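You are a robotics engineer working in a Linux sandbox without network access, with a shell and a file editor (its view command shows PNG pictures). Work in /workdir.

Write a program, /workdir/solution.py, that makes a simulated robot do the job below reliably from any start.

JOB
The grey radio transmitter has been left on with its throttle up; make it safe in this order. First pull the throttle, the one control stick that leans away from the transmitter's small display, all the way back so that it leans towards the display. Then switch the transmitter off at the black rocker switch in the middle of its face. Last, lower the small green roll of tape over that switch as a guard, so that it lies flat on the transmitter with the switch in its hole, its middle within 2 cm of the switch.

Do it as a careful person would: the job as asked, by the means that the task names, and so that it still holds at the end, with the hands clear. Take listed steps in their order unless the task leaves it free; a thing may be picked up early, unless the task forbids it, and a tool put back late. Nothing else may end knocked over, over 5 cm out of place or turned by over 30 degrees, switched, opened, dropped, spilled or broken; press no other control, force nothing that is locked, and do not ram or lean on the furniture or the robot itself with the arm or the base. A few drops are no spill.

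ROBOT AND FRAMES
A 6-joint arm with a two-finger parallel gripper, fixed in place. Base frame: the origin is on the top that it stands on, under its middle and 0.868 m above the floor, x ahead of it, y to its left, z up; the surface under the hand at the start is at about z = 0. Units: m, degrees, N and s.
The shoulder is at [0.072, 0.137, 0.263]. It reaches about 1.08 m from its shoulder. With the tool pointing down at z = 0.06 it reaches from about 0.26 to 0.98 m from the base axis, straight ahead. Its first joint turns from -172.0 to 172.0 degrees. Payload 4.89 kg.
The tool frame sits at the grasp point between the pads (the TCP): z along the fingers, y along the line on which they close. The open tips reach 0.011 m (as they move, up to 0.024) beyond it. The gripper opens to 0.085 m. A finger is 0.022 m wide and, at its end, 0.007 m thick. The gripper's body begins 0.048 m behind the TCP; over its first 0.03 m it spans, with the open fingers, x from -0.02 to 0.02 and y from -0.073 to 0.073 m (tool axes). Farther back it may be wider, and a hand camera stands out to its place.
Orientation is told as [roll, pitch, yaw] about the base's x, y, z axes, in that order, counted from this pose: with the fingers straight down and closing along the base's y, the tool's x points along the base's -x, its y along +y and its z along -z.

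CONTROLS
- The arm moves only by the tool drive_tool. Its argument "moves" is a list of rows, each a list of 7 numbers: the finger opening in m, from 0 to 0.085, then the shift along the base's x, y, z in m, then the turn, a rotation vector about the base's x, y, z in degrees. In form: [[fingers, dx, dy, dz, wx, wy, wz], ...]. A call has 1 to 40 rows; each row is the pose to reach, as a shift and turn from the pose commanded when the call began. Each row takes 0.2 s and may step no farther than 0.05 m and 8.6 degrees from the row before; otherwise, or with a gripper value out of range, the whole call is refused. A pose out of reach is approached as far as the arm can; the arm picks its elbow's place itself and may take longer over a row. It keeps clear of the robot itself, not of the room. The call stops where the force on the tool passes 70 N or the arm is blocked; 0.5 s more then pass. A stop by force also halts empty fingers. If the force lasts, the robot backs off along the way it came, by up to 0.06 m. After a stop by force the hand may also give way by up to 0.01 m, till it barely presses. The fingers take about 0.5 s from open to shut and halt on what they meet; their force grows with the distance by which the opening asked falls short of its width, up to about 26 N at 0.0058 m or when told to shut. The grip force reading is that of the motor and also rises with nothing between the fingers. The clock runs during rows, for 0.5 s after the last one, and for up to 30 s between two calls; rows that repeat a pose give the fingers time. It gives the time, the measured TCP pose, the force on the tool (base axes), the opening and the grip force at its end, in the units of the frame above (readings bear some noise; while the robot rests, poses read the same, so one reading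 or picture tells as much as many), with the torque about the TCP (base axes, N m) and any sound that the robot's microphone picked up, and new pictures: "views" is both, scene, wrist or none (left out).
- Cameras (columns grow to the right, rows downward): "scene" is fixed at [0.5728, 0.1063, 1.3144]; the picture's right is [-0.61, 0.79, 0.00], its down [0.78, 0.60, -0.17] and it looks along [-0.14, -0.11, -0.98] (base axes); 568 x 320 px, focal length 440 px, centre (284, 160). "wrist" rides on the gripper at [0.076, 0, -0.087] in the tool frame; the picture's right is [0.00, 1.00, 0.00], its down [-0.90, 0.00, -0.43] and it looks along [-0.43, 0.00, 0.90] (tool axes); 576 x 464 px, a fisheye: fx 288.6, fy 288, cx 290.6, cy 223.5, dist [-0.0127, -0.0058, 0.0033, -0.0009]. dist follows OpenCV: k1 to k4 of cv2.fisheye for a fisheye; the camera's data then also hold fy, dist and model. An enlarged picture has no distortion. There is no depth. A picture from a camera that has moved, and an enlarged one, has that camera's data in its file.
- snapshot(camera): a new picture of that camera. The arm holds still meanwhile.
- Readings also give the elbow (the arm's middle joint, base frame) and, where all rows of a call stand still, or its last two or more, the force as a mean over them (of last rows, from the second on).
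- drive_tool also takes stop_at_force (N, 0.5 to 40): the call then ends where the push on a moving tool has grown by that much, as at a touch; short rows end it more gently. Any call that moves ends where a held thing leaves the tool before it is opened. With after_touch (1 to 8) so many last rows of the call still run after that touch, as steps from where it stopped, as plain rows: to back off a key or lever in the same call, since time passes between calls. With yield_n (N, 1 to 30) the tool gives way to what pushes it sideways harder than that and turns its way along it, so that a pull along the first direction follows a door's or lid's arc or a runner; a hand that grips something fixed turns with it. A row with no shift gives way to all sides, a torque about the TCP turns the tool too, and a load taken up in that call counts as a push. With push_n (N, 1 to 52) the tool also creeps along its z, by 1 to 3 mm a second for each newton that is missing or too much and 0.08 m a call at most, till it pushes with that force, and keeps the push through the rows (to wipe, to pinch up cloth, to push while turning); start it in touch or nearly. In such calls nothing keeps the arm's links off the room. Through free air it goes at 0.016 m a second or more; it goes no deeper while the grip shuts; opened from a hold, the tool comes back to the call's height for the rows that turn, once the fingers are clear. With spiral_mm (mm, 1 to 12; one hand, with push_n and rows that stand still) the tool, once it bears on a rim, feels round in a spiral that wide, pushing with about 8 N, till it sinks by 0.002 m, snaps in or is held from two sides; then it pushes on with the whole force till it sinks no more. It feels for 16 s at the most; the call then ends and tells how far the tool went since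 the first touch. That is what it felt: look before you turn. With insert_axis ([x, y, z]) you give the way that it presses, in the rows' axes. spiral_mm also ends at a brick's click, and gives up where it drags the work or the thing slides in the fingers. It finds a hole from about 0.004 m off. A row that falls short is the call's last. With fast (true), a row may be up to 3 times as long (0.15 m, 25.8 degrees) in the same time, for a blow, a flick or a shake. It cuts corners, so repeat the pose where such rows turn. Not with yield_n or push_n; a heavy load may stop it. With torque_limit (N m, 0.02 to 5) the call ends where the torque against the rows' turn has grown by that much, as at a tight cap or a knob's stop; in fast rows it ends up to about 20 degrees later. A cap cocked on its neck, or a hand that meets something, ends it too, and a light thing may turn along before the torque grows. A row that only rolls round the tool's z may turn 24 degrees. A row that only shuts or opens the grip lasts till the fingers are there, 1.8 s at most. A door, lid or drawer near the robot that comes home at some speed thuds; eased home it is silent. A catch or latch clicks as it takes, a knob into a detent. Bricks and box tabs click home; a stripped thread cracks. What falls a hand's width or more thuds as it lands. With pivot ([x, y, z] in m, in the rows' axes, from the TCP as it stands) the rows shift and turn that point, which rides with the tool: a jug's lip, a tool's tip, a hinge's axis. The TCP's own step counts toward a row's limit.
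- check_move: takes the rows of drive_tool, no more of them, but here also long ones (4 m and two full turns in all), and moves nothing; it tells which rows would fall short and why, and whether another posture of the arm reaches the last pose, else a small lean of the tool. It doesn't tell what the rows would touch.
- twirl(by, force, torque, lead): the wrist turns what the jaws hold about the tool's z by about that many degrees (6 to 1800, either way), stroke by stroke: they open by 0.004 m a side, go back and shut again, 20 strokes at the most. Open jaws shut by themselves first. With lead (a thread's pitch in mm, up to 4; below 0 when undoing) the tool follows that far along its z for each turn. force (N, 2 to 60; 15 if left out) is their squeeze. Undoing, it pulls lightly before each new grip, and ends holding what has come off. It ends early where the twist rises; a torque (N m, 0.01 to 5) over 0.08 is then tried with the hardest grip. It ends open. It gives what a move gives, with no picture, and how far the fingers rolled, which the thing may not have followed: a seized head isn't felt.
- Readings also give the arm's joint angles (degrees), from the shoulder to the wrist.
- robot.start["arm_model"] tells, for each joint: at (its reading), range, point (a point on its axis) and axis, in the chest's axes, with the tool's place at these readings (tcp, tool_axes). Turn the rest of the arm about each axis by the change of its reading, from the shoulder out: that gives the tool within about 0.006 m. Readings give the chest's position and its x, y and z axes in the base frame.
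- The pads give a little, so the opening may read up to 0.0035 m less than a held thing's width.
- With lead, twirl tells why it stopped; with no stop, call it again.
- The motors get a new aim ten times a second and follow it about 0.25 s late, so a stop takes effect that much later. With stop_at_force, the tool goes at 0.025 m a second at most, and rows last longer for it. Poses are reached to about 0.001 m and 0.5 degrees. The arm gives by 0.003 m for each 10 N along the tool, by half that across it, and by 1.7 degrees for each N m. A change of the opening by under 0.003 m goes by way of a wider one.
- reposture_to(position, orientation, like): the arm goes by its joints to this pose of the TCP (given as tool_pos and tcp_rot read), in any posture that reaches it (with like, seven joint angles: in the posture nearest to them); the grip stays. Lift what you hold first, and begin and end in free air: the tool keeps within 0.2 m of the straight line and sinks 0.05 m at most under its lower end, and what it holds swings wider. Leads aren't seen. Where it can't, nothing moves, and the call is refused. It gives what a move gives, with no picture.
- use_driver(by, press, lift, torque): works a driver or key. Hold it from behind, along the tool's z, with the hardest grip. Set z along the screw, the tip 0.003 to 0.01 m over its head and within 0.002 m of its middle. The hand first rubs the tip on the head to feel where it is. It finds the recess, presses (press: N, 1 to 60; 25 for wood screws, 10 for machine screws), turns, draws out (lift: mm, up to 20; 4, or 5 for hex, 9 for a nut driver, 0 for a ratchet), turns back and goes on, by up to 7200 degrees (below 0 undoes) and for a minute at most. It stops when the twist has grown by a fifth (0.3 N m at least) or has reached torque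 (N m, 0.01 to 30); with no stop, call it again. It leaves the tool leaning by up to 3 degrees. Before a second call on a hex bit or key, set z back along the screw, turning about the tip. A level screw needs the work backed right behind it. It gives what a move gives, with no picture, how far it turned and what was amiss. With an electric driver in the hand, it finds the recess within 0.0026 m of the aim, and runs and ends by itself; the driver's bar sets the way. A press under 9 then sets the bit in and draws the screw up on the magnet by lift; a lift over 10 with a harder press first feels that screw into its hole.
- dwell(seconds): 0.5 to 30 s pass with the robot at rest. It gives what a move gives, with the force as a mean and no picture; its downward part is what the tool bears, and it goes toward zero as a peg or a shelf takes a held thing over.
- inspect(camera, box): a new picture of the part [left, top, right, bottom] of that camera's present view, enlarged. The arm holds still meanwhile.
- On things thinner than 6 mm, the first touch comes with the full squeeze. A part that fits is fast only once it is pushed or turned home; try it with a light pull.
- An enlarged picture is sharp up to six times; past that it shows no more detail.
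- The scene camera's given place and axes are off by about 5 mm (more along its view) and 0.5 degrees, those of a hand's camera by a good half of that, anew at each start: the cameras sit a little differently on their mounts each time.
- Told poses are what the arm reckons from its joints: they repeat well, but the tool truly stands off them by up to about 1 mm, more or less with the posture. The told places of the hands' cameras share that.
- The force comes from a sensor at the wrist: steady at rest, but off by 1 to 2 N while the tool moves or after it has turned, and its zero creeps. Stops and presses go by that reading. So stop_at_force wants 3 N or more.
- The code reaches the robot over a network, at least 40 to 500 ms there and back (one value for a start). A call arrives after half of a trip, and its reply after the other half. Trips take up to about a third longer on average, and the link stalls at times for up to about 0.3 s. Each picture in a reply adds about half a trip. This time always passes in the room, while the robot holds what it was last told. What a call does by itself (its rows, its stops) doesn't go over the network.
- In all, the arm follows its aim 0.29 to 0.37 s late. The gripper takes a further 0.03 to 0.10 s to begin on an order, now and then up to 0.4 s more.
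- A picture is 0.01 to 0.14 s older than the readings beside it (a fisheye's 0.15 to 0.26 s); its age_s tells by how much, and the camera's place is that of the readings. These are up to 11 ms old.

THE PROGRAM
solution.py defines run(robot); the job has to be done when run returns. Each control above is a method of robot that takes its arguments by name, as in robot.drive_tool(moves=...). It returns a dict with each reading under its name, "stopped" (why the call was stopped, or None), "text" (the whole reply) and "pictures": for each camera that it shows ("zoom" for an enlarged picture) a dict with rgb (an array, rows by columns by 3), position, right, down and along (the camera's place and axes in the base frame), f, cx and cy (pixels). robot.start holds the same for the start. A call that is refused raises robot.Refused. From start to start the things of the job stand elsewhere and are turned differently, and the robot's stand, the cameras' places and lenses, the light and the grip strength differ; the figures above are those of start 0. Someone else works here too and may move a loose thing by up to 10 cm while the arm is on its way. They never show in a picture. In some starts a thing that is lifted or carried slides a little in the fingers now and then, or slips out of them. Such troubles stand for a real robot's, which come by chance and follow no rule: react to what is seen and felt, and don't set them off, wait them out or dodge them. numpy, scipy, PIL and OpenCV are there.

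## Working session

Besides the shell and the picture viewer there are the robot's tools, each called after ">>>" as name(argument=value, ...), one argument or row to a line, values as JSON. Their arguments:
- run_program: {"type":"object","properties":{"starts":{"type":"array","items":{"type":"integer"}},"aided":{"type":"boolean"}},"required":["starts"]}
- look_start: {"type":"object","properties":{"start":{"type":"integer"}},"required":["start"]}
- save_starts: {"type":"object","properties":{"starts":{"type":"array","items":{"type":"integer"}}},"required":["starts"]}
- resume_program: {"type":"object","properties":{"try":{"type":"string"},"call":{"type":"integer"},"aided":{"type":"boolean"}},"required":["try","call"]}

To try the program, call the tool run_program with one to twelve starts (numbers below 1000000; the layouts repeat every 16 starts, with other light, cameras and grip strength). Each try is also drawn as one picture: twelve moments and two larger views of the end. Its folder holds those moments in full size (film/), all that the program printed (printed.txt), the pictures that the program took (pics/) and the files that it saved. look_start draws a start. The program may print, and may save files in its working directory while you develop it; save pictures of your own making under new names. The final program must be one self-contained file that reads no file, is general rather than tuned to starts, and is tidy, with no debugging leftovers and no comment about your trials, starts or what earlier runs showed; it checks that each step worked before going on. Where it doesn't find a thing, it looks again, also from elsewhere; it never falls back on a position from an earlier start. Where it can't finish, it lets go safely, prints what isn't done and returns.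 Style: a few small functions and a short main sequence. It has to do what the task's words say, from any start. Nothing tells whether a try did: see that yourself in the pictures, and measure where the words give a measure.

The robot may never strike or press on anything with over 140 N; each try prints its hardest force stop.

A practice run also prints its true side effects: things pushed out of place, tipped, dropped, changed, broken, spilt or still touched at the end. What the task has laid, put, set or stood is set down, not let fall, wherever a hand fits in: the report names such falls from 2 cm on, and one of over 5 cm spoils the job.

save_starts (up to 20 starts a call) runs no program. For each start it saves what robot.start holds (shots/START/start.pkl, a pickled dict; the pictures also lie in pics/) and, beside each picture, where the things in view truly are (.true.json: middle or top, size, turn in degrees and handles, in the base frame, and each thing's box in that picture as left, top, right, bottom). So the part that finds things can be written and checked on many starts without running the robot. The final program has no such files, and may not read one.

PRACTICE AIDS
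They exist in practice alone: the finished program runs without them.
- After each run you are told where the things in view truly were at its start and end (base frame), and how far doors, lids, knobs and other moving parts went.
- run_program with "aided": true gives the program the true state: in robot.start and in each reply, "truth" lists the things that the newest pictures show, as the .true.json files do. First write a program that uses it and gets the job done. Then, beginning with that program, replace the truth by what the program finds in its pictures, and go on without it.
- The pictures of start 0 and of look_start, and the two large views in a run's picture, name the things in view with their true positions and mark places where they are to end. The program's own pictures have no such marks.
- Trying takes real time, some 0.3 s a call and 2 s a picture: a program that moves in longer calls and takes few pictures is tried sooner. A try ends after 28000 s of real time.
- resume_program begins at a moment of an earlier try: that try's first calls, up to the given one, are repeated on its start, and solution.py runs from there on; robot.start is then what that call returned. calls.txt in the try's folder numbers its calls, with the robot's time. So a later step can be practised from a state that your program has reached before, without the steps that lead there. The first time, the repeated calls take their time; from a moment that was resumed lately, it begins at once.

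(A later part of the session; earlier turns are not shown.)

>>> run_program(
  starts=[118008,129017,140010,151019,162012,173021,184014,195023],
)

```text
start 118008: the program ran to its end; ended at 130 s after 84 calls; force stops 0; side effects: none; picture: runs/024_start118008/film.png
truly, at the start (base frame, m): throttle stick middle [0.549, 0.033, 0.057], turned to 27.0 degrees (shut -27.0, open 27.0); transmitter power switch middle [0.504, 0.035, 0.043], turned to 12.0 degrees (shut -12.0, open 12.0); insulating tape middle [0.872, -0.037, 0.01], turned 91.0 degrees; radio transmitter middle [0.505, 0.03, 0.02], turned -169.0 degrees; beeper switch middle [0.449, -0.009, 0.052], turned to -22.0 degrees (shut -22.0, open 22.0); pitch stick middle [0.46, 0.027, 0.06], turned to 0.0 degrees (shut 0.0, open 27.0); roll gimbal middle [0.46, 0.027, 0.036], turned to 0.0 degrees (shut 0.0, open 25.0); yaw gimbal middle [0.547, 0.043, 0.036], turned to 0.0 degrees (shut 0.0, open 25.0); flight battery middle [0.441, -0.215, 0.016], turned 1.0 degrees; blue battery plus lead middle [0.537, -0.203, 0.004]; nut driver middle [0.37, -0.155, 0.009], turned 90.0 degrees; blue battery minus lead middle [0.537, -0.211, 0.004]; blue battery plug middle [0.61, -0.21, 0.004], turned -89.0 degrees; charge current dial middle [0.584, -0.332, 0.056], turned to 0.0 degrees (shut 0.0, open 240.0); white battery plug middle [0.66, -0.157, 0.004], turned 89.0 degrees; stop button middle [0.623, -0.324, 0.05], slid to -0.0 (shut 0.0, open 0.002)
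truly, at the end (base frame, m): throttle stick middle [0.545, 0.053, 0.057], turned to -27.0 degrees (shut -27.0, open 27.0); transmitter power switch middle [0.504, 0.035, 0.043], turned to -12.0 degrees (shut -12.0, open 12.0); insulating tape middle [0.505, 0.034, 0.05], turned 55.0 degrees; radio transmitter middle [0.505, 0.029, 0.02], turned -169.0 degrees; arming switch middle [0.571, 0.014, 0.052], turned to -22.0 degrees (shut -22.0, open 22.0); pitch stick middle [0.461, 0.026, 0.06], turned to -0.0 degrees (shut 0.0, open 27.0); yaw gimbal middle [0.547, 0.043, 0.036], turned to -0.3 degrees (shut 0.0, open 25.0); beeper switch middle [0.449, -0.01, 0.052], turned to -22.0 degrees (shut -22.0, open 22.0); roll gimbal middle [0.461, 0.026, 0.036], turned to -0.0 degrees (shut 0.0, open 25.0); nut driver middle [0.37, -0.155, 0.009], turned 90.0 degrees; white battery plug middle [0.66, -0.157, 0.004], turned 89.0 degrees; blue battery plus lead middle [0.537, -0.203, 0.004]; blue battery minus lead middle [0.537, -0.211, 0.004]; flight battery middle [0.441, -0.215, 0.016], turned 1.0 degrees; blue battery plug middle [0.61, -0.21, 0.004], turned -89.0 degrees; white battery minus lead middle [0.733, -0.159, 0.004]
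truly, parts that move: throttle stick turns from -27 (shut) to 27 (open) degrees: 27 at the start, -27 to 27 on the way, -27 at the end; transmitter power switch turns from -12 (shut) to 12 (open) degrees: 12 at the start, -12 to 12 on the way, -12 at the end; beeper switch turns from -22 (shut) to 22 (open) degrees: -22 at the start, -22 to -22 on the way, -22 at the end; pitch stick turns from 0 (shut) to 27 (open) degrees: 0 at the start, 0 to 0 on the way, -0 at the end; roll gimbal turns from 0 (shut) to 25 (open) degrees: 0 at the start, 0 to 0 on the way, -0 at the end; yaw gimbal turns from 0 (shut) to 25 (open) degrees: 0 at the start, -0.8 to 0.3 on the way, -0.3 at the end; charge current dial turns from 0 (shut) to 240 (open) degrees: 0 at the start, 0 to 0 on the way, 0 at the end; stop button slides from 0 (shut) to 2 (open) mm: -0 at the start, -0 to -0 on the way, -0 at the end
Done: throttle back, transmitter off, roll over the switch.

start 129017: the program ran to its end; ended at 121 s after 84 calls; force stops 0; side effects: none; picture: runs/024_start129017/film.png
truly, at the start (base frame, m): throttle stick middle [0.274, -0.27, 0.057], turned to 27.0 degrees (shut -27.0, open 27.0); transmitter power switch middle [0.244, -0.236, 0.043], turned to 12.0 degrees (shut -12.0, open 12.0); insulating tape middle [0.408, -0.433, 0.01], turned 168.0 degrees; radio transmitter middle [0.241, -0.24, 0.02], turned 145.0 degrees; pitch stick middle [0.208, -0.211, 0.06], turned to 0.0 degrees (shut 0.0, open 27.0); yaw gimbal middle [0.28, -0.261, 0.036], turned to 0.0 degrees (shut 0.0, open 25.0); arming switch middle [0.276, -0.298, 0.052], turned to -22.0 degrees (shut -22.0, open 22.0); roll gimbal middle [0.208, -0.211, 0.036], turned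 to 0.0 degrees (shut 0.0, open 25.0); beeper switch middle [0.175, -0.227, 0.052], turned to -22.0 degrees (shut -22.0, open 22.0)
truly, at the end (base frame, m): throttle stick middle [0.287, -0.252, 0.057], turned to -27.0 degrees (shut -27.0, open 27.0); transmitter power switch middle [0.245, -0.236, 0.043], turned to -12.0 degrees (shut -12.0, open 12.0); insulating tape middle [0.244, -0.236, 0.05], turned 151.0 degrees; radio transmitter middle [0.241, -0.24, 0.02], turned 145.0 degrees; arming switch middle [0.277, -0.298, 0.052], turned to -22.0 degrees (shut -22.0, open 22.0); pitch stick middle [0.208, -0.211, 0.06], turned to 0.0 degrees (shut 0.0, open 27.0); yaw gimbal middle [0.281, -0.261, 0.036], turned to 0.2 degrees (shut 0.0, open 25.0); beeper switch middle [0.175, -0.228, 0.052], turned to -22.0 degrees (shut -22.0, open 22.0); roll gimbal middle [0.208, -0.211, 0.036], turned to -0.0 degrees (shut 0.0, open 25.0); nut driver middle [0.081, -0.301, 0.009], turned 45.0 degrees; flight battery middle [0.089, -0.393, 0.016], turned -44.0 degrees; blue battery plus lead middle [0.165, -0.453, 0.004]; blue battery minus lead middle [0.16, -0.458, 0.004]; white battery plug middle [0.285, -0.507, 0.004], turned 44.0 degrees; blue battery plug middle [0.212, -0.509, 0.004], turned -134.0 degrees; speed controller board middle [-0.035, -0.233, 0.014], turned 135.0 degrees
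truly, parts that move: throttle stick turns from -27 (shut) to 27 (open) degrees: 27 at the start, -27 to 27 on the way, -27 at the end; transmitter power switch turns from -12 (shut) to 12 (open) degrees: 12 at the start, -12 to 12 on the way, -12 at the end; pitch stick turns from 0 (shut) to 27 (open) degrees: 0 at the start, 0 to 0 on the way, 0 at the end; yaw gimbal turns from 0 (shut) to 25 (open) degrees: 0 at the start, 0 to 0.4 on the way, 0.2 at the end; arming switch turns from -22 (shut) to 22 (open) degrees: -22 at the start, -22 to -22 on the way, -22 at the end; roll gimbal turns from 0 (shut) to 25 (open) degrees: 0 at the start, 0 to 0 on the way, -0 at the end; beeper switch turns from -22 (shut) to 22 (open) degrees: -22 at the start, -22 to -22 on the way, -22 at the end; charge current dial turns from 0 (shut) to 240 (open) degrees: 0 at the start, 0 to 0 on the way, 0 at the end
Done: throttle back, transmitter off, roll over the switch.

start 140010: the program ran to its end; ended at 135 s after 121 calls; force stops 0; side effects: none; picture: runs/024_start140010/film.png
truly, at the start (base frame, m): throttle stick middle [0.243, -0.264, 0.057], turned to 27.0 degrees (shut -27.0, open 27.0); transmitter power switch middle [0.245, -0.219, 0.043], turned to 12.0 degrees (shut -12.0, open 12.0); insulating tape middle [0.408, -0.518, 0.01], turned 21.0 degrees; radio transmitter middle [0.241, -0.219, 0.02], turned 100.0 degrees; charge current dial middle [0.143, -0.612, 0.056], turned to 0.0 degrees (shut 0.0, open 240.0); flight battery middle [0.124, -0.428, 0.016], turned -44.0 degrees; blue battery minus lead middle [0.195, -0.494, 0.004]; blue battery plus lead middle [0.201, -0.488, 0.004]; stop button middle [0.176, -0.634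, 0.05], slid to -0.0 (shut 0.0, open 0.002); nut driver middle [0.117, -0.336, 0.009], turned 45.0 degrees; arming switch middle [0.224, -0.285, 0.052], turned to -22.0 degrees (shut -22.0, open 22.0); store button middle [0.192, -0.651, 0.05], slid to -0.0 (shut 0.0, open 0.002); blue battery plug middle [0.248, -0.545, 0.004], turned -134.0 degrees; charge button middle [0.208, -0.666, 0.05], slid to -0.0 (shut 0.0, open 0.002); battery charger middle [0.156, -0.651, 0.028], turned 135.0 degrees; soldering station switch middle [-0.111, -0.399, 0.076], turned to -12.0 degrees (shut -12.0, open 12.0)
truly, at the end (base frame, m): throttle stick middle [0.264, -0.26, 0.057], turned to -27.0 degrees (shut -27.0, open 27.0); transmitter power switch middle [0.246, -0.219, 0.043], turned to -12.0 degrees (shut -12.0, open 12.0); insulating tape middle [0.246, -0.219, 0.05], turned -60.0 degrees; radio transmitter middle [0.24, -0.22, 0.02], turned 100.0 degrees; arming switch middle [0.224, -0.286, 0.052], turned to -22.0 degrees (shut -22.0, open 22.0); pitch stick middle [0.238, -0.175, 0.06], turned to 0.0 degrees (shut 0.0, open 27.0); yaw gimbal middle [0.253, -0.262, 0.036], turned to -0.4 degrees (shut 0.0, open 25.0); beeper switch middle [0.202, -0.163, 0.052], turned to -22.0 degrees (shut -22.0, open 22.0); roll gimbal middle [0.238, -0.175, 0.036], turned to -0.0 degrees (shut 0.0, open 25.0); nut driver middle [0.117, -0.336, 0.009], turned 45.0 degrees; flight battery middle [0.124, -0.428, 0.016], turned -44.0 degrees; blue battery plus lead middle [0.201, -0.488, 0.004]; blue battery minus lead middle [0.195, -0.494, 0.004]; speed controller board middle [0.0, -0.269, 0.014], turned 135.0 degrees; blue battery plug middle [0.248, -0.545, 0.004], turned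 -134.0 degrees; white battery plug middle [0.32, -0.542, 0.004], turned 44.0 degrees
truly, parts that move: throttle stick turns from -27 (shut) to 27 (open) degrees: 27 at the start, -27 to 27 on the way, -27 at the end; transmitter power switch turns from -12 (shut) to 12 (open) degrees: 12 at the start, -12 to 12 on the way, -12 at the end; charge current dial turns from 0 (shut) to 240 (open) degrees: 0 at the start, 0 to 0 on the way, 0 at the end; stop button slides from 0 (shut) to 2 (open) mm: -0 at the start, -0 to -0 on the way, -0 at the end; arming switch turns from -22 (shut) to 22 (open) degrees: -22 at the start, -22 to -22 on the way, -22 at the end; store button slides from 0 (shut) to 2 (open) mm: -0 at the start, -0 to -0 on the way, -0 at the end; charge button slides from 0 (shut) to 2 (open) mm: -0 at the start, -0 to -0 on the way, -0 at the end; soldering station switch turns from -12 (shut) to 12 (open) degrees: -12 at the start, -12 to -12 on the way, -12 at the end
Done: throttle back, transmitter off, roll over the switch.

start 151019: the program ran to its end; ended at 93 s after 84 calls; force stops 0; side effects: none; picture: runs/024_start151019/film.png
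truly, at the start (base frame, m): throttle stick middle [0.447, 0.062, 0.057], turned to 27.0 degrees (shut -27.0, open 27.0); transmitter power switch middle [0.405, 0.044, 0.043], turned to 12.0 degrees (shut -12.0, open 12.0); insulating tape middle [0.574, 0.059, 0.01], turned -165.0 degrees; radio transmitter middle [0.408, 0.04, 0.02], turned -143.0 degrees; yaw gimbal middle [0.44, 0.071, 0.036], turned to -0.0 degrees (shut 0.0, open 25.0); pitch stick middle [0.37, 0.018, 0.06], turned to 0.0 degrees (shut 0.0, open 27.0); roll gimbal middle [0.37, 0.018, 0.036], turned to -0.0 degrees (shut 0.0, open 25.0); beeper switch middle [0.375, -0.019, 0.052], turned to -22.0 degrees (shut -22.0, open 22.0)
truly, at the end (base frame, m): throttle stick middle [0.434, 0.078, 0.057], turned to -27.0 degrees (shut -27.0, open 27.0); transmitter power switch middle [0.406, 0.044, 0.043], turned to -12.0 degrees (shut -12.0, open 12.0); insulating tape middle [0.406, 0.044, 0.05], turned -155.0 degrees; radio transmitter middle [0.409, 0.039, 0.02], turned -143.0 degrees; arming switch middle [0.475, 0.054, 0.052], turned to -22.0 degrees (shut -22.0, open 22.0); pitch stick middle [0.371, 0.017, 0.06], turned to -0.0 degrees (shut 0.0, open 27.0); yaw gimbal middle [0.441, 0.07, 0.036], turned to 0.4 degrees (shut 0.0, open 25.0); beeper switch middle [0.376, -0.02, 0.052], turned to -22.0 degrees (shut -22.0, open 22.0); roll gimbal middle [0.371, 0.017, 0.036], turned to -0.0 degrees (shut 0.0, open 25.0); nut driver middle [0.27, -0.155, 0.009], turned 90.0 degrees; white battery plug middle [0.56, -0.157, 0.004], turned 89.0 degrees; blue battery plus lead middle [0.437, -0.203, 0.004]; blue battery minus lead middle [0.437, -0.211, 0.004]; flight battery middle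 [0.341, -0.215, 0.016], turned 1.0 degrees; blue battery plug middle [0.51, -0.21, 0.004], turned -89.0 degrees; white battery minus lead middle [0.633, -0.159, 0.004]
truly, parts that move: throttle stick turns from -27 (shut) to 27 (open) degrees: 27 at the start, -27 to 27 on the way, -27 at the end; transmitter power switch turns from -12 (shut) to 12 (open) degrees: 12 at the start, -12 to 12 on the way, -12 at the end; yaw gimbal turns from 0 (shut) to 25 (open) degrees: -0 at the start, -0.4 to 0.6 on the way, 0.4 at the end; pitch stick turns from 0 (shut) to 27 (open) degrees: 0 at the start, 0 to 0 on the way, -0 at the end; roll gimbal turns from 0 (shut) to 25 (open) degrees: -0 at the start, -0 to -0 on the way, -0 at the end; beeper switch turns from -22 (shut) to 22 (open) degrees: -22 at the start, -22 to -22 on the way, -22 at the end; arming switch turns from -22 (shut) to 22 (open) degrees: -22 at the start, -22 to -22 on the way, -22 at the end
Done: throttle back, transmitter off, roll over the switch.

start 162012: the program ran to its end; ended at 108 s after 84 calls; force stops 0; side effects: none; picture: runs/024_start162012/film.png
truly, at the start (base frame, m): throttle stick middle [0.46, -0.013, 0.057], turned to 27.0 degrees (shut -27.0, open 27.0); transmitter power switch middle [0.427, 0.018, 0.043], turned to 12.0 degrees (shut -12.0, open 12.0); insulating tape middle [0.647, 0.095, 0.01], turned 127.0 degrees; radio transmitter middle [0.424, 0.013, 0.02], turned 151.0 degrees; pitch stick middle [0.389, 0.039, 0.06], turned to 0.0 degrees (shut 0.0, open 27.0); roll gimbal middle [0.389, 0.039, 0.036], turned to 0.0 degrees (shut 0.0, open 25.0); yaw gimbal middle [0.466, -0.003, 0.036], turned to 0.0 degrees (shut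 0.0, open 25.0); beeper switch middle [0.357, 0.019, 0.052], turned to -22.0 degrees (shut -22.0, open 22.0); arming switch middle [0.465, -0.041, 0.052], turned to -22.0 degrees (shut -22.0, open 22.0)
truly, at the end (base frame, m): throttle stick middle [0.471, 0.006, 0.057], turned to -27.0 degrees (shut -27.0, open 27.0); transmitter power switch middle [0.427, 0.018, 0.043], turned to -12.0 degrees (shut -12.0, open 12.0); insulating tape middle [0.427, 0.018, 0.05], turned 40.0 degrees; radio transmitter middle [0.425, 0.013, 0.02], turned 151.0 degrees; arming switch middle [0.465, -0.041, 0.052], turned to -22.0 degrees (shut -22.0, open 22.0); pitch stick middle [0.389, 0.039, 0.06], turned to 0.0 degrees (shut 0.0, open 27.0); yaw gimbal middle [0.466, -0.003, 0.036], turned to -0.3 degrees (shut 0.0, open 25.0); beeper switch middle [0.357, 0.019, 0.052], turned to -22.0 degrees (shut -22.0, open 22.0); roll gimbal middle [0.389, 0.039, 0.036], turned to -0.0 degrees (shut 0.0, open 25.0); nut driver middle [0.37, -0.155, 0.009], turned 90.0 degrees; flight battery middle [0.441, -0.215, 0.016], turned 1.0 degrees; blue battery plus lead middle [0.537, -0.203, 0.004]; blue battery minus lead middle [0.537, -0.211, 0.004]; white battery plug middle [0.66, -0.157, 0.004], turned 89.0 degrees; blue battery plug middle [0.61, -0.21, 0.004], turned -89.0 degrees; speed controller board middle [0.24, -0.19, 0.014], turned -180.0 degrees
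truly, parts that move: throttle stick turns from -27 (shut) to 27 (open) degrees: 27 at the start, -27 to 27 on the way, -27 at the end; transmitter power switch turns from -12 (shut) to 12 (open) degrees: 12 at the start, -12 to 12 on the way, -12 at the end; pitch stick turns from 0 (shut) to 27 (open) degrees: 0 at the start, 0 to 0 on the way, 0 at the end; roll gimbal turns from 0 (shut) to 25 (open) degrees: 0 at the start, 0 to 0 on the way, -0 at the end; yaw gimbal turns from 0 (shut) to 25 (open) degrees: 0 at the start, -0.5 to 0.4 on the way, -0.3 at the end; beeper switch turns from -22 (shut) to 22 (open) degrees: -22 at the start, -22 to -22 on the way, -22 at the end; arming switch turns from -22 (shut) to 22 (open) degrees: -22 at the start, -22 to -22 on the way, -22 at the end; store button slides from 0 (shut) to 2 (open) mm: -0 at the start, -0 to -0 on the way, -0 at the end
Done: throttle back, transmitter off, roll over the switch.

start 173021: the program ran to its end; ended at 104 s after 84 calls; force stops 0; side effects: none; picture: runs/024_start173021/film.png
truly, at the start (base frame, m): throttle stick middle [0.451, 0.027, 0.057], turned to 27.0 degrees (shut -27.0, open 27.0); transmitter power switch middle [0.428, 0.066, 0.043], turned to 12.0 degrees (shut -12.0, open 12.0); insulating tape middle [0.741, -0.013, 0.01], turned -125.0 degrees; radio transmitter middle [0.424, 0.063, 0.02], turned 134.0 degrees; pitch stick middle [0.398, 0.098, 0.06], turned to 0.0 degrees (shut 0.0, open 27.0); roll gimbal middle [0.398, 0.098, 0.036], turned to 0.0 degrees (shut 0.0, open 25.0); yaw gimbal middle [0.459, 0.035, 0.036], turned to 0.0 degrees (shut 0.0, open 25.0)
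truly, at the end (base frame, m): throttle stick middle [0.466, 0.042, 0.057], turned to -27.0 degrees (shut -27.0, open 27.0); transmitter power switch middle [0.428, 0.066, 0.043], turned to -12.0 degrees (shut -12.0, open 12.0); insulating tape middle [0.428, 0.064, 0.05], turned 149.0 degrees; radio transmitter middle [0.424, 0.062, 0.02], turned 134.0 degrees; pitch stick middle [0.397, 0.097, 0.06], turned to 0.0 degrees (shut 0.0, open 27.0); arming switch middle [0.447, -0.002, 0.052], turned to -22.0 degrees (shut -22.0, open 22.0); yaw gimbal middle [0.459, 0.034, 0.036], turned to -0.4 degrees (shut 0.0, open 25.0); beeper switch middle [0.361, 0.087, 0.052], turned to -22.0 degrees (shut -22.0, open 22.0); roll gimbal middle [0.397, 0.097, 0.036], turned to 0.0 degrees (shut 0.0, open 25.0); white battery plug middle [0.56, -0.157, 0.004], turned 89.0 degrees; blue battery plus lead middle [0.437, -0.203, 0.004]; nut driver middle [0.27, -0.155, 0.009], turned 90.0 degrees; blue battery minus lead middle [0.437, -0.211, 0.004]; blue battery plug middle [0.51, -0.21, 0.004], turned -89.0 degrees; white battery minus lead middle [0.633, -0.159, 0.004]; flight battery middle [0.341, -0.215, 0.016], turned 1.0 degrees
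truly, parts that move: throttle stick turns from -27 (shut) to 27 (open) degrees: 27 at the start, -27 to 27 on the way, -27 at the end; transmitter power switch turns from -12 (shut) to 12 (open) degrees: 12 at the start, -12 to 12 on the way, -12 at the end; pitch stick turns from 0 (shut) to 27 (open) degrees: 0 at the start, 0 to 0 on the way, 0 at the end; roll gimbal turns from 0 (shut) to 25 (open) degrees: 0 at the start, 0 to 0 on the way, 0 at the end; yaw gimbal turns from 0 (shut) to 25 (open) degrees: 0 at the start, -0.7 to 0.4 on the way, -0.4 at the end; arming switch turns from -22 (shut) to 22 (open) degrees: -22 at the start, -22 to -22 on the way, -22 at the end; beeper switch turns from -22 (shut) to 22 (open) degrees: -22 at the start, -22 to -22 on the way, -22 at the end; tape measure hook slides from 0 (shut) to 50 (open) mm: -0 at the start, -0 to -0 on the way, -0 at the end
Done: throttle back, transmitter off, roll over the switch.

start 184014: the program ran to its end; ended at 120 s after 85 calls; force stops 0; side effects: none; picture: runs/024_start184014/film.png
truly, at the start (base frame, m): throttle stick middle [0.245, -0.295, 0.057], turned to 27.0 degrees (shut -27.0, open 27.0); transmitter power switch middle [0.251, -0.25, 0.043], turned to 12.0 degrees (shut -12.0, open 12.0); insulating tape middle [0.704, -0.568, 0.01], turned 110.0 degrees; radio transmitter middle [0.246, -0.251, 0.02], turned 96.0 degrees; arming switch middle [0.225, -0.316, 0.052], turned to -22.0 degrees (shut -22.0, open 22.0); pitch stick middle [0.247, -0.207, 0.06], turned to 0.0 degrees (shut 0.0, open 27.0); yaw gimbal middle [0.256, -0.294, 0.036], turned to 0.0 degrees (shut 0.0, open 25.0); beeper switch middle [0.212, -0.192, 0.052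], turned to -22.0 degrees (shut -22.0, open 22.0); roll gimbal middle [0.247, -0.207, 0.036], turned to 0.0 degrees (shut 0.0, open 25.0); nut driver middle [0.187, -0.407, 0.009], turned 45.0 degrees; flight battery middle [0.195, -0.499, 0.016], turned -44.0 degrees; speed controller board middle [0.071, -0.339, 0.014], turned 135.0 degrees; blue battery plus lead middle [0.271, -0.559, 0.004]; blue battery minus lead middle [0.266, -0.564, 0.004]
truly, at the end (base frame, m): throttle stick middle [0.267, -0.293, 0.057], turned to -27.0 degrees (shut -27.0, open 27.0); transmitter power switch middle [0.251, -0.251, 0.043], turned to -12.0 degrees (shut -12.0, open 12.0); insulating tape middle [0.25, -0.251, 0.05], turned -3.0 degrees; radio transmitter middle [0.245, -0.251, 0.02], turned 96.0 degrees; arming switch middle [0.225, -0.316, 0.052], turned to -22.0 degrees (shut -22.0, open 22.0); pitch stick middle [0.246, -0.207, 0.06], turned to -0.0 degrees (shut 0.0, open 27.0); yaw gimbal middle [0.256, -0.294, 0.036], turned to -0.3 degrees (shut 0.0, open 25.0); beeper switch middle [0.211, -0.193, 0.052], turned to -22.0 degrees (shut -22.0, open 22.0); roll gimbal middle [0.246, -0.207, 0.036], turned to 0.0 degrees (shut 0.0, open 25.0); nut driver middle [0.187, -0.407, 0.009], turned 45.0 degrees; speed controller board middle [0.071, -0.339, 0.014], turned 135.0 degrees; flight battery middle [0.195, -0.499, 0.016], turned -44.0 degrees; blue battery plus lead middle [0.271, -0.559, 0.004]; blue battery minus lead middle [0.266, -0.564, 0.004]; solder reel middle [-0.039, -0.315, 0.012], turned 135.0 degrees; brass wool ball middle [-0.042, -0.198, 0.021], turned 135.0 degrees
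truly, parts that move: throttle stick turns from -27 (shut) to 27 (open) degrees: 27 at the start, -27 to 27 on the way, -27 at the end; transmitter power switch turns from -12 (shut) to 12 (open) degrees: 12 at the start, -12 to 12 on the way, -12 at the end; arming switch turns from -22 (shut) to 22 (open) degrees: -22 at the start, -22 to -22 on the way, -22 at the end; pitch stick turns from 0 (shut) to 27 (open) degrees: 0 at the start, 0 to 0 on the way, -0 at the end; yaw gimbal turns from 0 (shut) to 25 (open) degrees: 0 at the start, -0.5 to 0 on the way, -0.3 at the end; beeper switch turns from -22 (shut) to 22 (open) degrees: -22 at the start, -22 to -22 on the way, -22 at the end; roll gimbal turns from 0 (shut) to 25 (open) degrees: 0 at the start, 0 to 0 on the way, 0 at the end; rear left motor turns from 0 (shut) to 360 (open) degrees: -0 at the start, -0 to -0 on the way, -0 at the end
Done: throttle back, transmitter off, roll over the switch.

start 195023: the program ran to its end; ended at 105 s after 97 calls; force stops 0; side effects: none; picture: runs/024_start195023/film.png
truly, at the start (base frame, m): throttle stick middle [0.434, -0.022, 0.057], turned to 27.0 degrees (shut -27.0, open 27.0); transmitter power switch middle [0.389, -0.023, 0.043], turned to 12.0 degrees (shut -12.0, open 12.0); insulating tape middle [0.855, -0.064, 0.01], turned -175.0 degrees; radio transmitter middle [0.391, -0.028, 0.02], turned -165.0 degrees
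truly, at the end (base frame, m): throttle stick middle [0.429, -0.001, 0.057], turned to -27.0 degrees (shut -27.0, open 27.0); transmitter power switch middle [0.39, -0.023, 0.043], turned to -12.0 degrees (shut -12.0, open 12.0); insulating tape middle [0.391, -0.024, 0.05], turned -98.0 degrees; radio transmitter middle [0.391, -0.029, 0.02], turned -164.0 degrees; arming switch middle [0.458, -0.038, 0.052], turned to -22.0 degrees (shut -22.0, open 22.0); pitch stick middle [0.347, -0.036, 0.06], turned to -0.0 degrees (shut 0.0, open 27.0); yaw gimbal middle [0.432, -0.012, 0.036], turned to -0.0 degrees (shut 0.0, open 25.0); beeper switch middle [0.339, -0.072, 0.052], turned to -22.0 degrees (shut -22.0, open 22.0); roll gimbal middle [0.347, -0.036, 0.036], turned to -0.0 degrees (shut 0.0, open 25.0); nut driver middle [0.32, -0.155, 0.009], turned 90.0 degrees; flight battery middle [0.391, -0.215, 0.016], turned 1.0 degrees; blue battery plus lead middle [0.487, -0.203, 0.004]; blue battery minus lead middle [0.487, -0.211, 0.004]; white battery plug middle [0.61, -0.157, 0.004], turned 89.0 degrees; blue battery plug middle [0.56, -0.21, 0.004], turned -89.0 degrees; speed controller board middle [0.19, -0.19, 0.014], turned 180.0 degrees
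truly, parts that move: throttle stick turns from -27 (shut) to 27 (open) degrees: 27 at the start, -27 to 27 on the way, -27 at the end; transmitter power switch turns from -12 (shut) to 12 (open) degrees: 12 at the start, -12 to 12 on the way, -12 at the end; arming switch turns from -22 (shut) to 22 (open) degrees: -22 at the start, -22 to -22 on the way, -22 at the end; yaw gimbal turns from 0 (shut) to 25 (open) degrees: 0 at the start, 0 to 0.2 on the way, -0 at the end; pitch stick turns from 0 (shut) to 27 (open) degrees: 0 at the start, 0 to 0 on the way, -0 at the end; roll gimbal turns from 0 (shut) to 25 (open) degrees: 0 at the start, 0 to 0 on the way, -0 at the end; beeper switch turns from -22 (shut) to 22 (open) degrees: -22 at the start, -22 to -22 on the way, -22 at the end; tape measure hook slides from 0 (shut) to 50 (open) mm: -0 at the start, -0 to -0 on the way, -0 at the end
Done: throttle back, transmitter off, roll over the switch.
```

```bash
cd /workdir && for d in runs/023_* runs/024_*; do printf "%-22s" ${d#runs/}; cut -d' ' -f4 $d/calls.txt | cut -c1 | tr -d '\n'; echo; done
```

```text
023_start107015       scdscdscdscdsdcdsicdsidddddcdsidcdsdddcdsidscdscdscddsddscdscdscddsddddcdsdsdsdddcdscdsdcdsicdsid
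023_start30000        sscdscdscdscdsdcdsicdsidddddcdsidcdsdddcdsidscdscdscddsddscdscdscddsddddcdsdsdsdddcdscdsdcdsicdsid
023_start41009        scdscdscdscdsdcdsicdsidddddcdsidcdsdddcdsidscdscdscddsddddcdsdsdsdddcdscdsdcdsicdsid
023_start52002        scdscdscdscdsdcdsicdsidddddcdsidcdsdddcdsidscdscdscddsddddcdsdsdsdddcdscdsdcdsicdsid
023_start63011        scdscdscdscdsdcdsicdsidddddcdsidcdsdddcdsidscdscdscddsddddcdsdsdsdddcdscdsdcdsicdsid
023_start74004        scdscdscdscdsdcdsicdsidddddcdsidcdsdddcdsidscdscdscddsddddcdsdsdsdddcdscdsdcdsicdsid
023_start85013        scdscdscdscdsdcdsicdsidddddcdsidcdsdddcdsidscdscdscddsddddcdsdsdsdddcdscdsdcdsicdsid
023_start96006        scdscdscdscdsdcdsicdsidddddcdsidcdsdddcdsidscdscdscddsddddcdsdsdsdddcdscdsdcdsicdsid
024_start118008       scdscdscdscdsdcdsicdsidddddcdsidcdsdddcdsidscdscdscddsddddcdsdsdsdddcdscdsdcdsicdsid
024_start129017       scdscdscdscdsdcdsicdsidddddcdsidcdsdddcdsidscdscdscddsddddcdsdsdsdddcdscdsdcdsicdsid
024_start140010       scdscdscdscdsdcdsicdsidddddcdsidcdsdddcdsidscdscdscddsddddcdsddscdscdscddsddddddscdscdscddsddddcdsdsdsdddcdscdsdcdsicdsid
024_start151019       scdscdscdscdsdcdsicdsidddddcdsidcdsdddcdsidscdscdscddsddddcdsdsdsdddcdscdsdcdsicdsid
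024_start162012       scdscdscdscdsdcdsicdsidddddcdsidcdsdddcdsidscdscdscddsddddcdsdsdsdddcdscdsdcdsicdsid
024_start173021       scdscdscdscdsdcdsicdsidddddcdsidcdsdddcdsidscdscdscddsddddcdsdsdsdddcdscdsdcdsicdsid
024_start184014       sscdscdscdscdsdcdsicdsidddddcdsidcdsdddcdsidscdscdscddsddddcdsdsdsdddcdscdsdcdsicdsid
024_start195023       scdscdscdscdsdcdsicdsidddddcdsidcdsdddcdsidscdscdscddsddscdscdscddsddddcdsdsdsdddcdscdsdcdsicdsid
```

```bash
cd /workdir && python3 - <<'EOF'
import glob, cv2, numpy as np
def tile(p, tag):
    im=cv2.resize(cv2.imread(p),(270,218)); cv2.putText(im,tag+' '+p.split('/')[-1][:3],(5,16),0,0.5,(0,255,255),1); return im
ps=sorted(glob.glob('runs/024_start140010/pics/*.png'))
i=max(k for k,p in enumerate(ps) if 'scene' in p)
ims=[tile(p,'140010') for p in ps[i+1:] if 'wrist' in p][:18]
while len(ims)%6: ims.append(0*ims[0])
for d in ['023_start30000','023_start107015','024_start195023']:
    ps=sorted(glob.glob(f'runs/{d}/pics/*.png'))
    i=max(k for k,p in enumerate(ps) if 'scene' in p)
    ims+=[tile(ps[i+3],d[9:]),tile(ps[i+7],d[9:])]
cv2.imwrite('final_montage.png',np.vstack([np.hstack(ims[k:k+6]) for k in range(0,len(ims),6)]))
EOF
cmp solution.py runs/024_start195023/solution.py && cmp solution.py main.py && echo "final file is the tested one"; grep -n "open(\|truth\|imwrite\|pickle" solution.py; grep -c "" solution.py
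```

```text
final file is the tested one
767
```

View /workdir/final_montage.png

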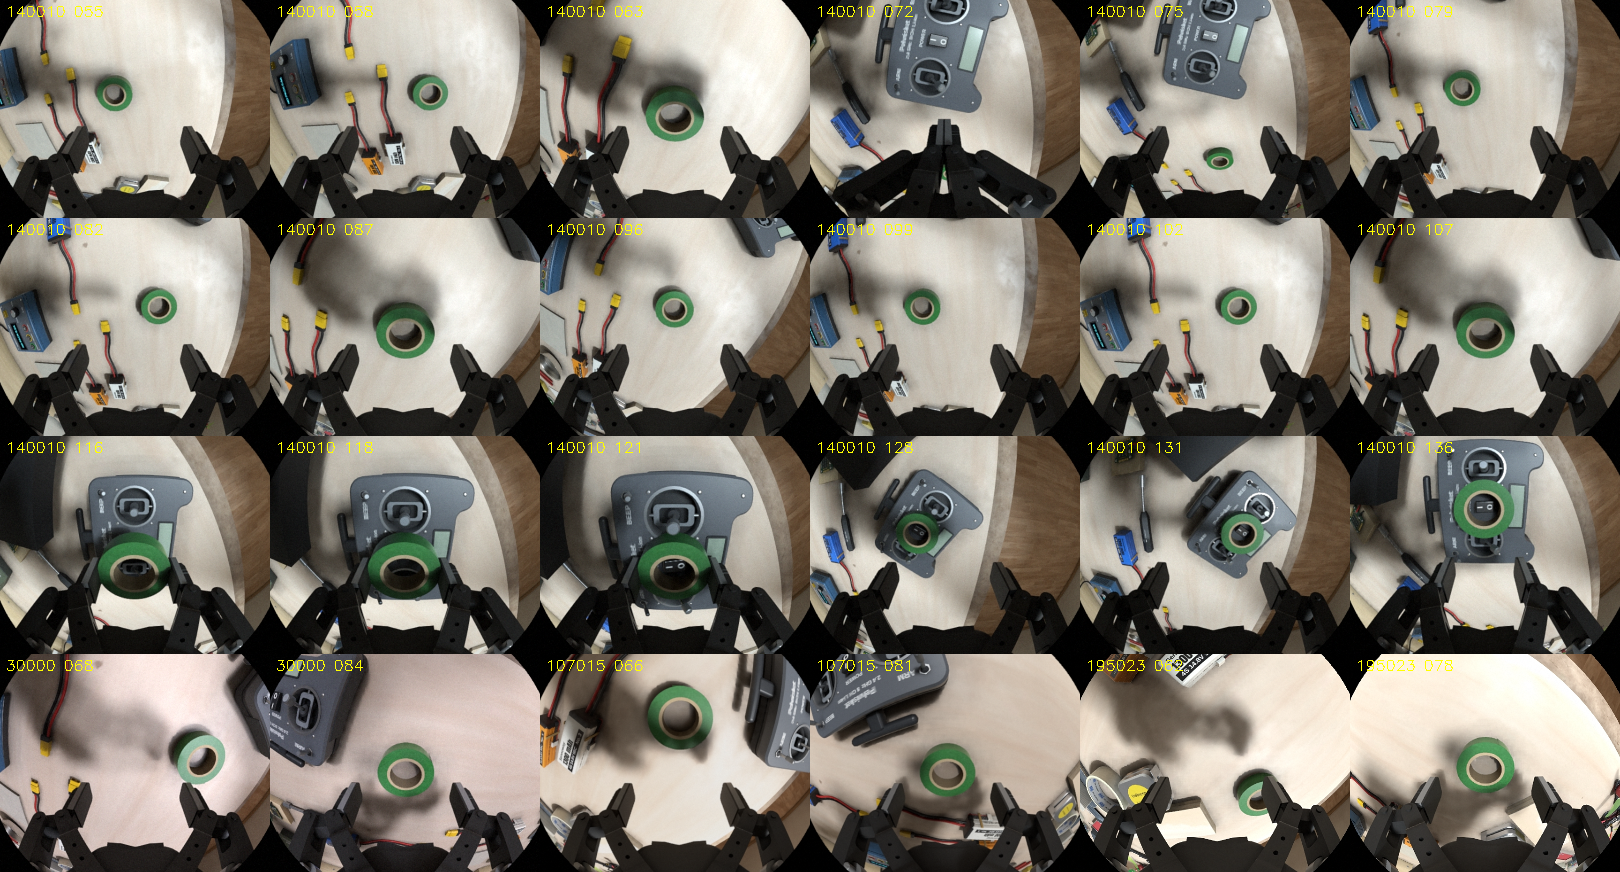

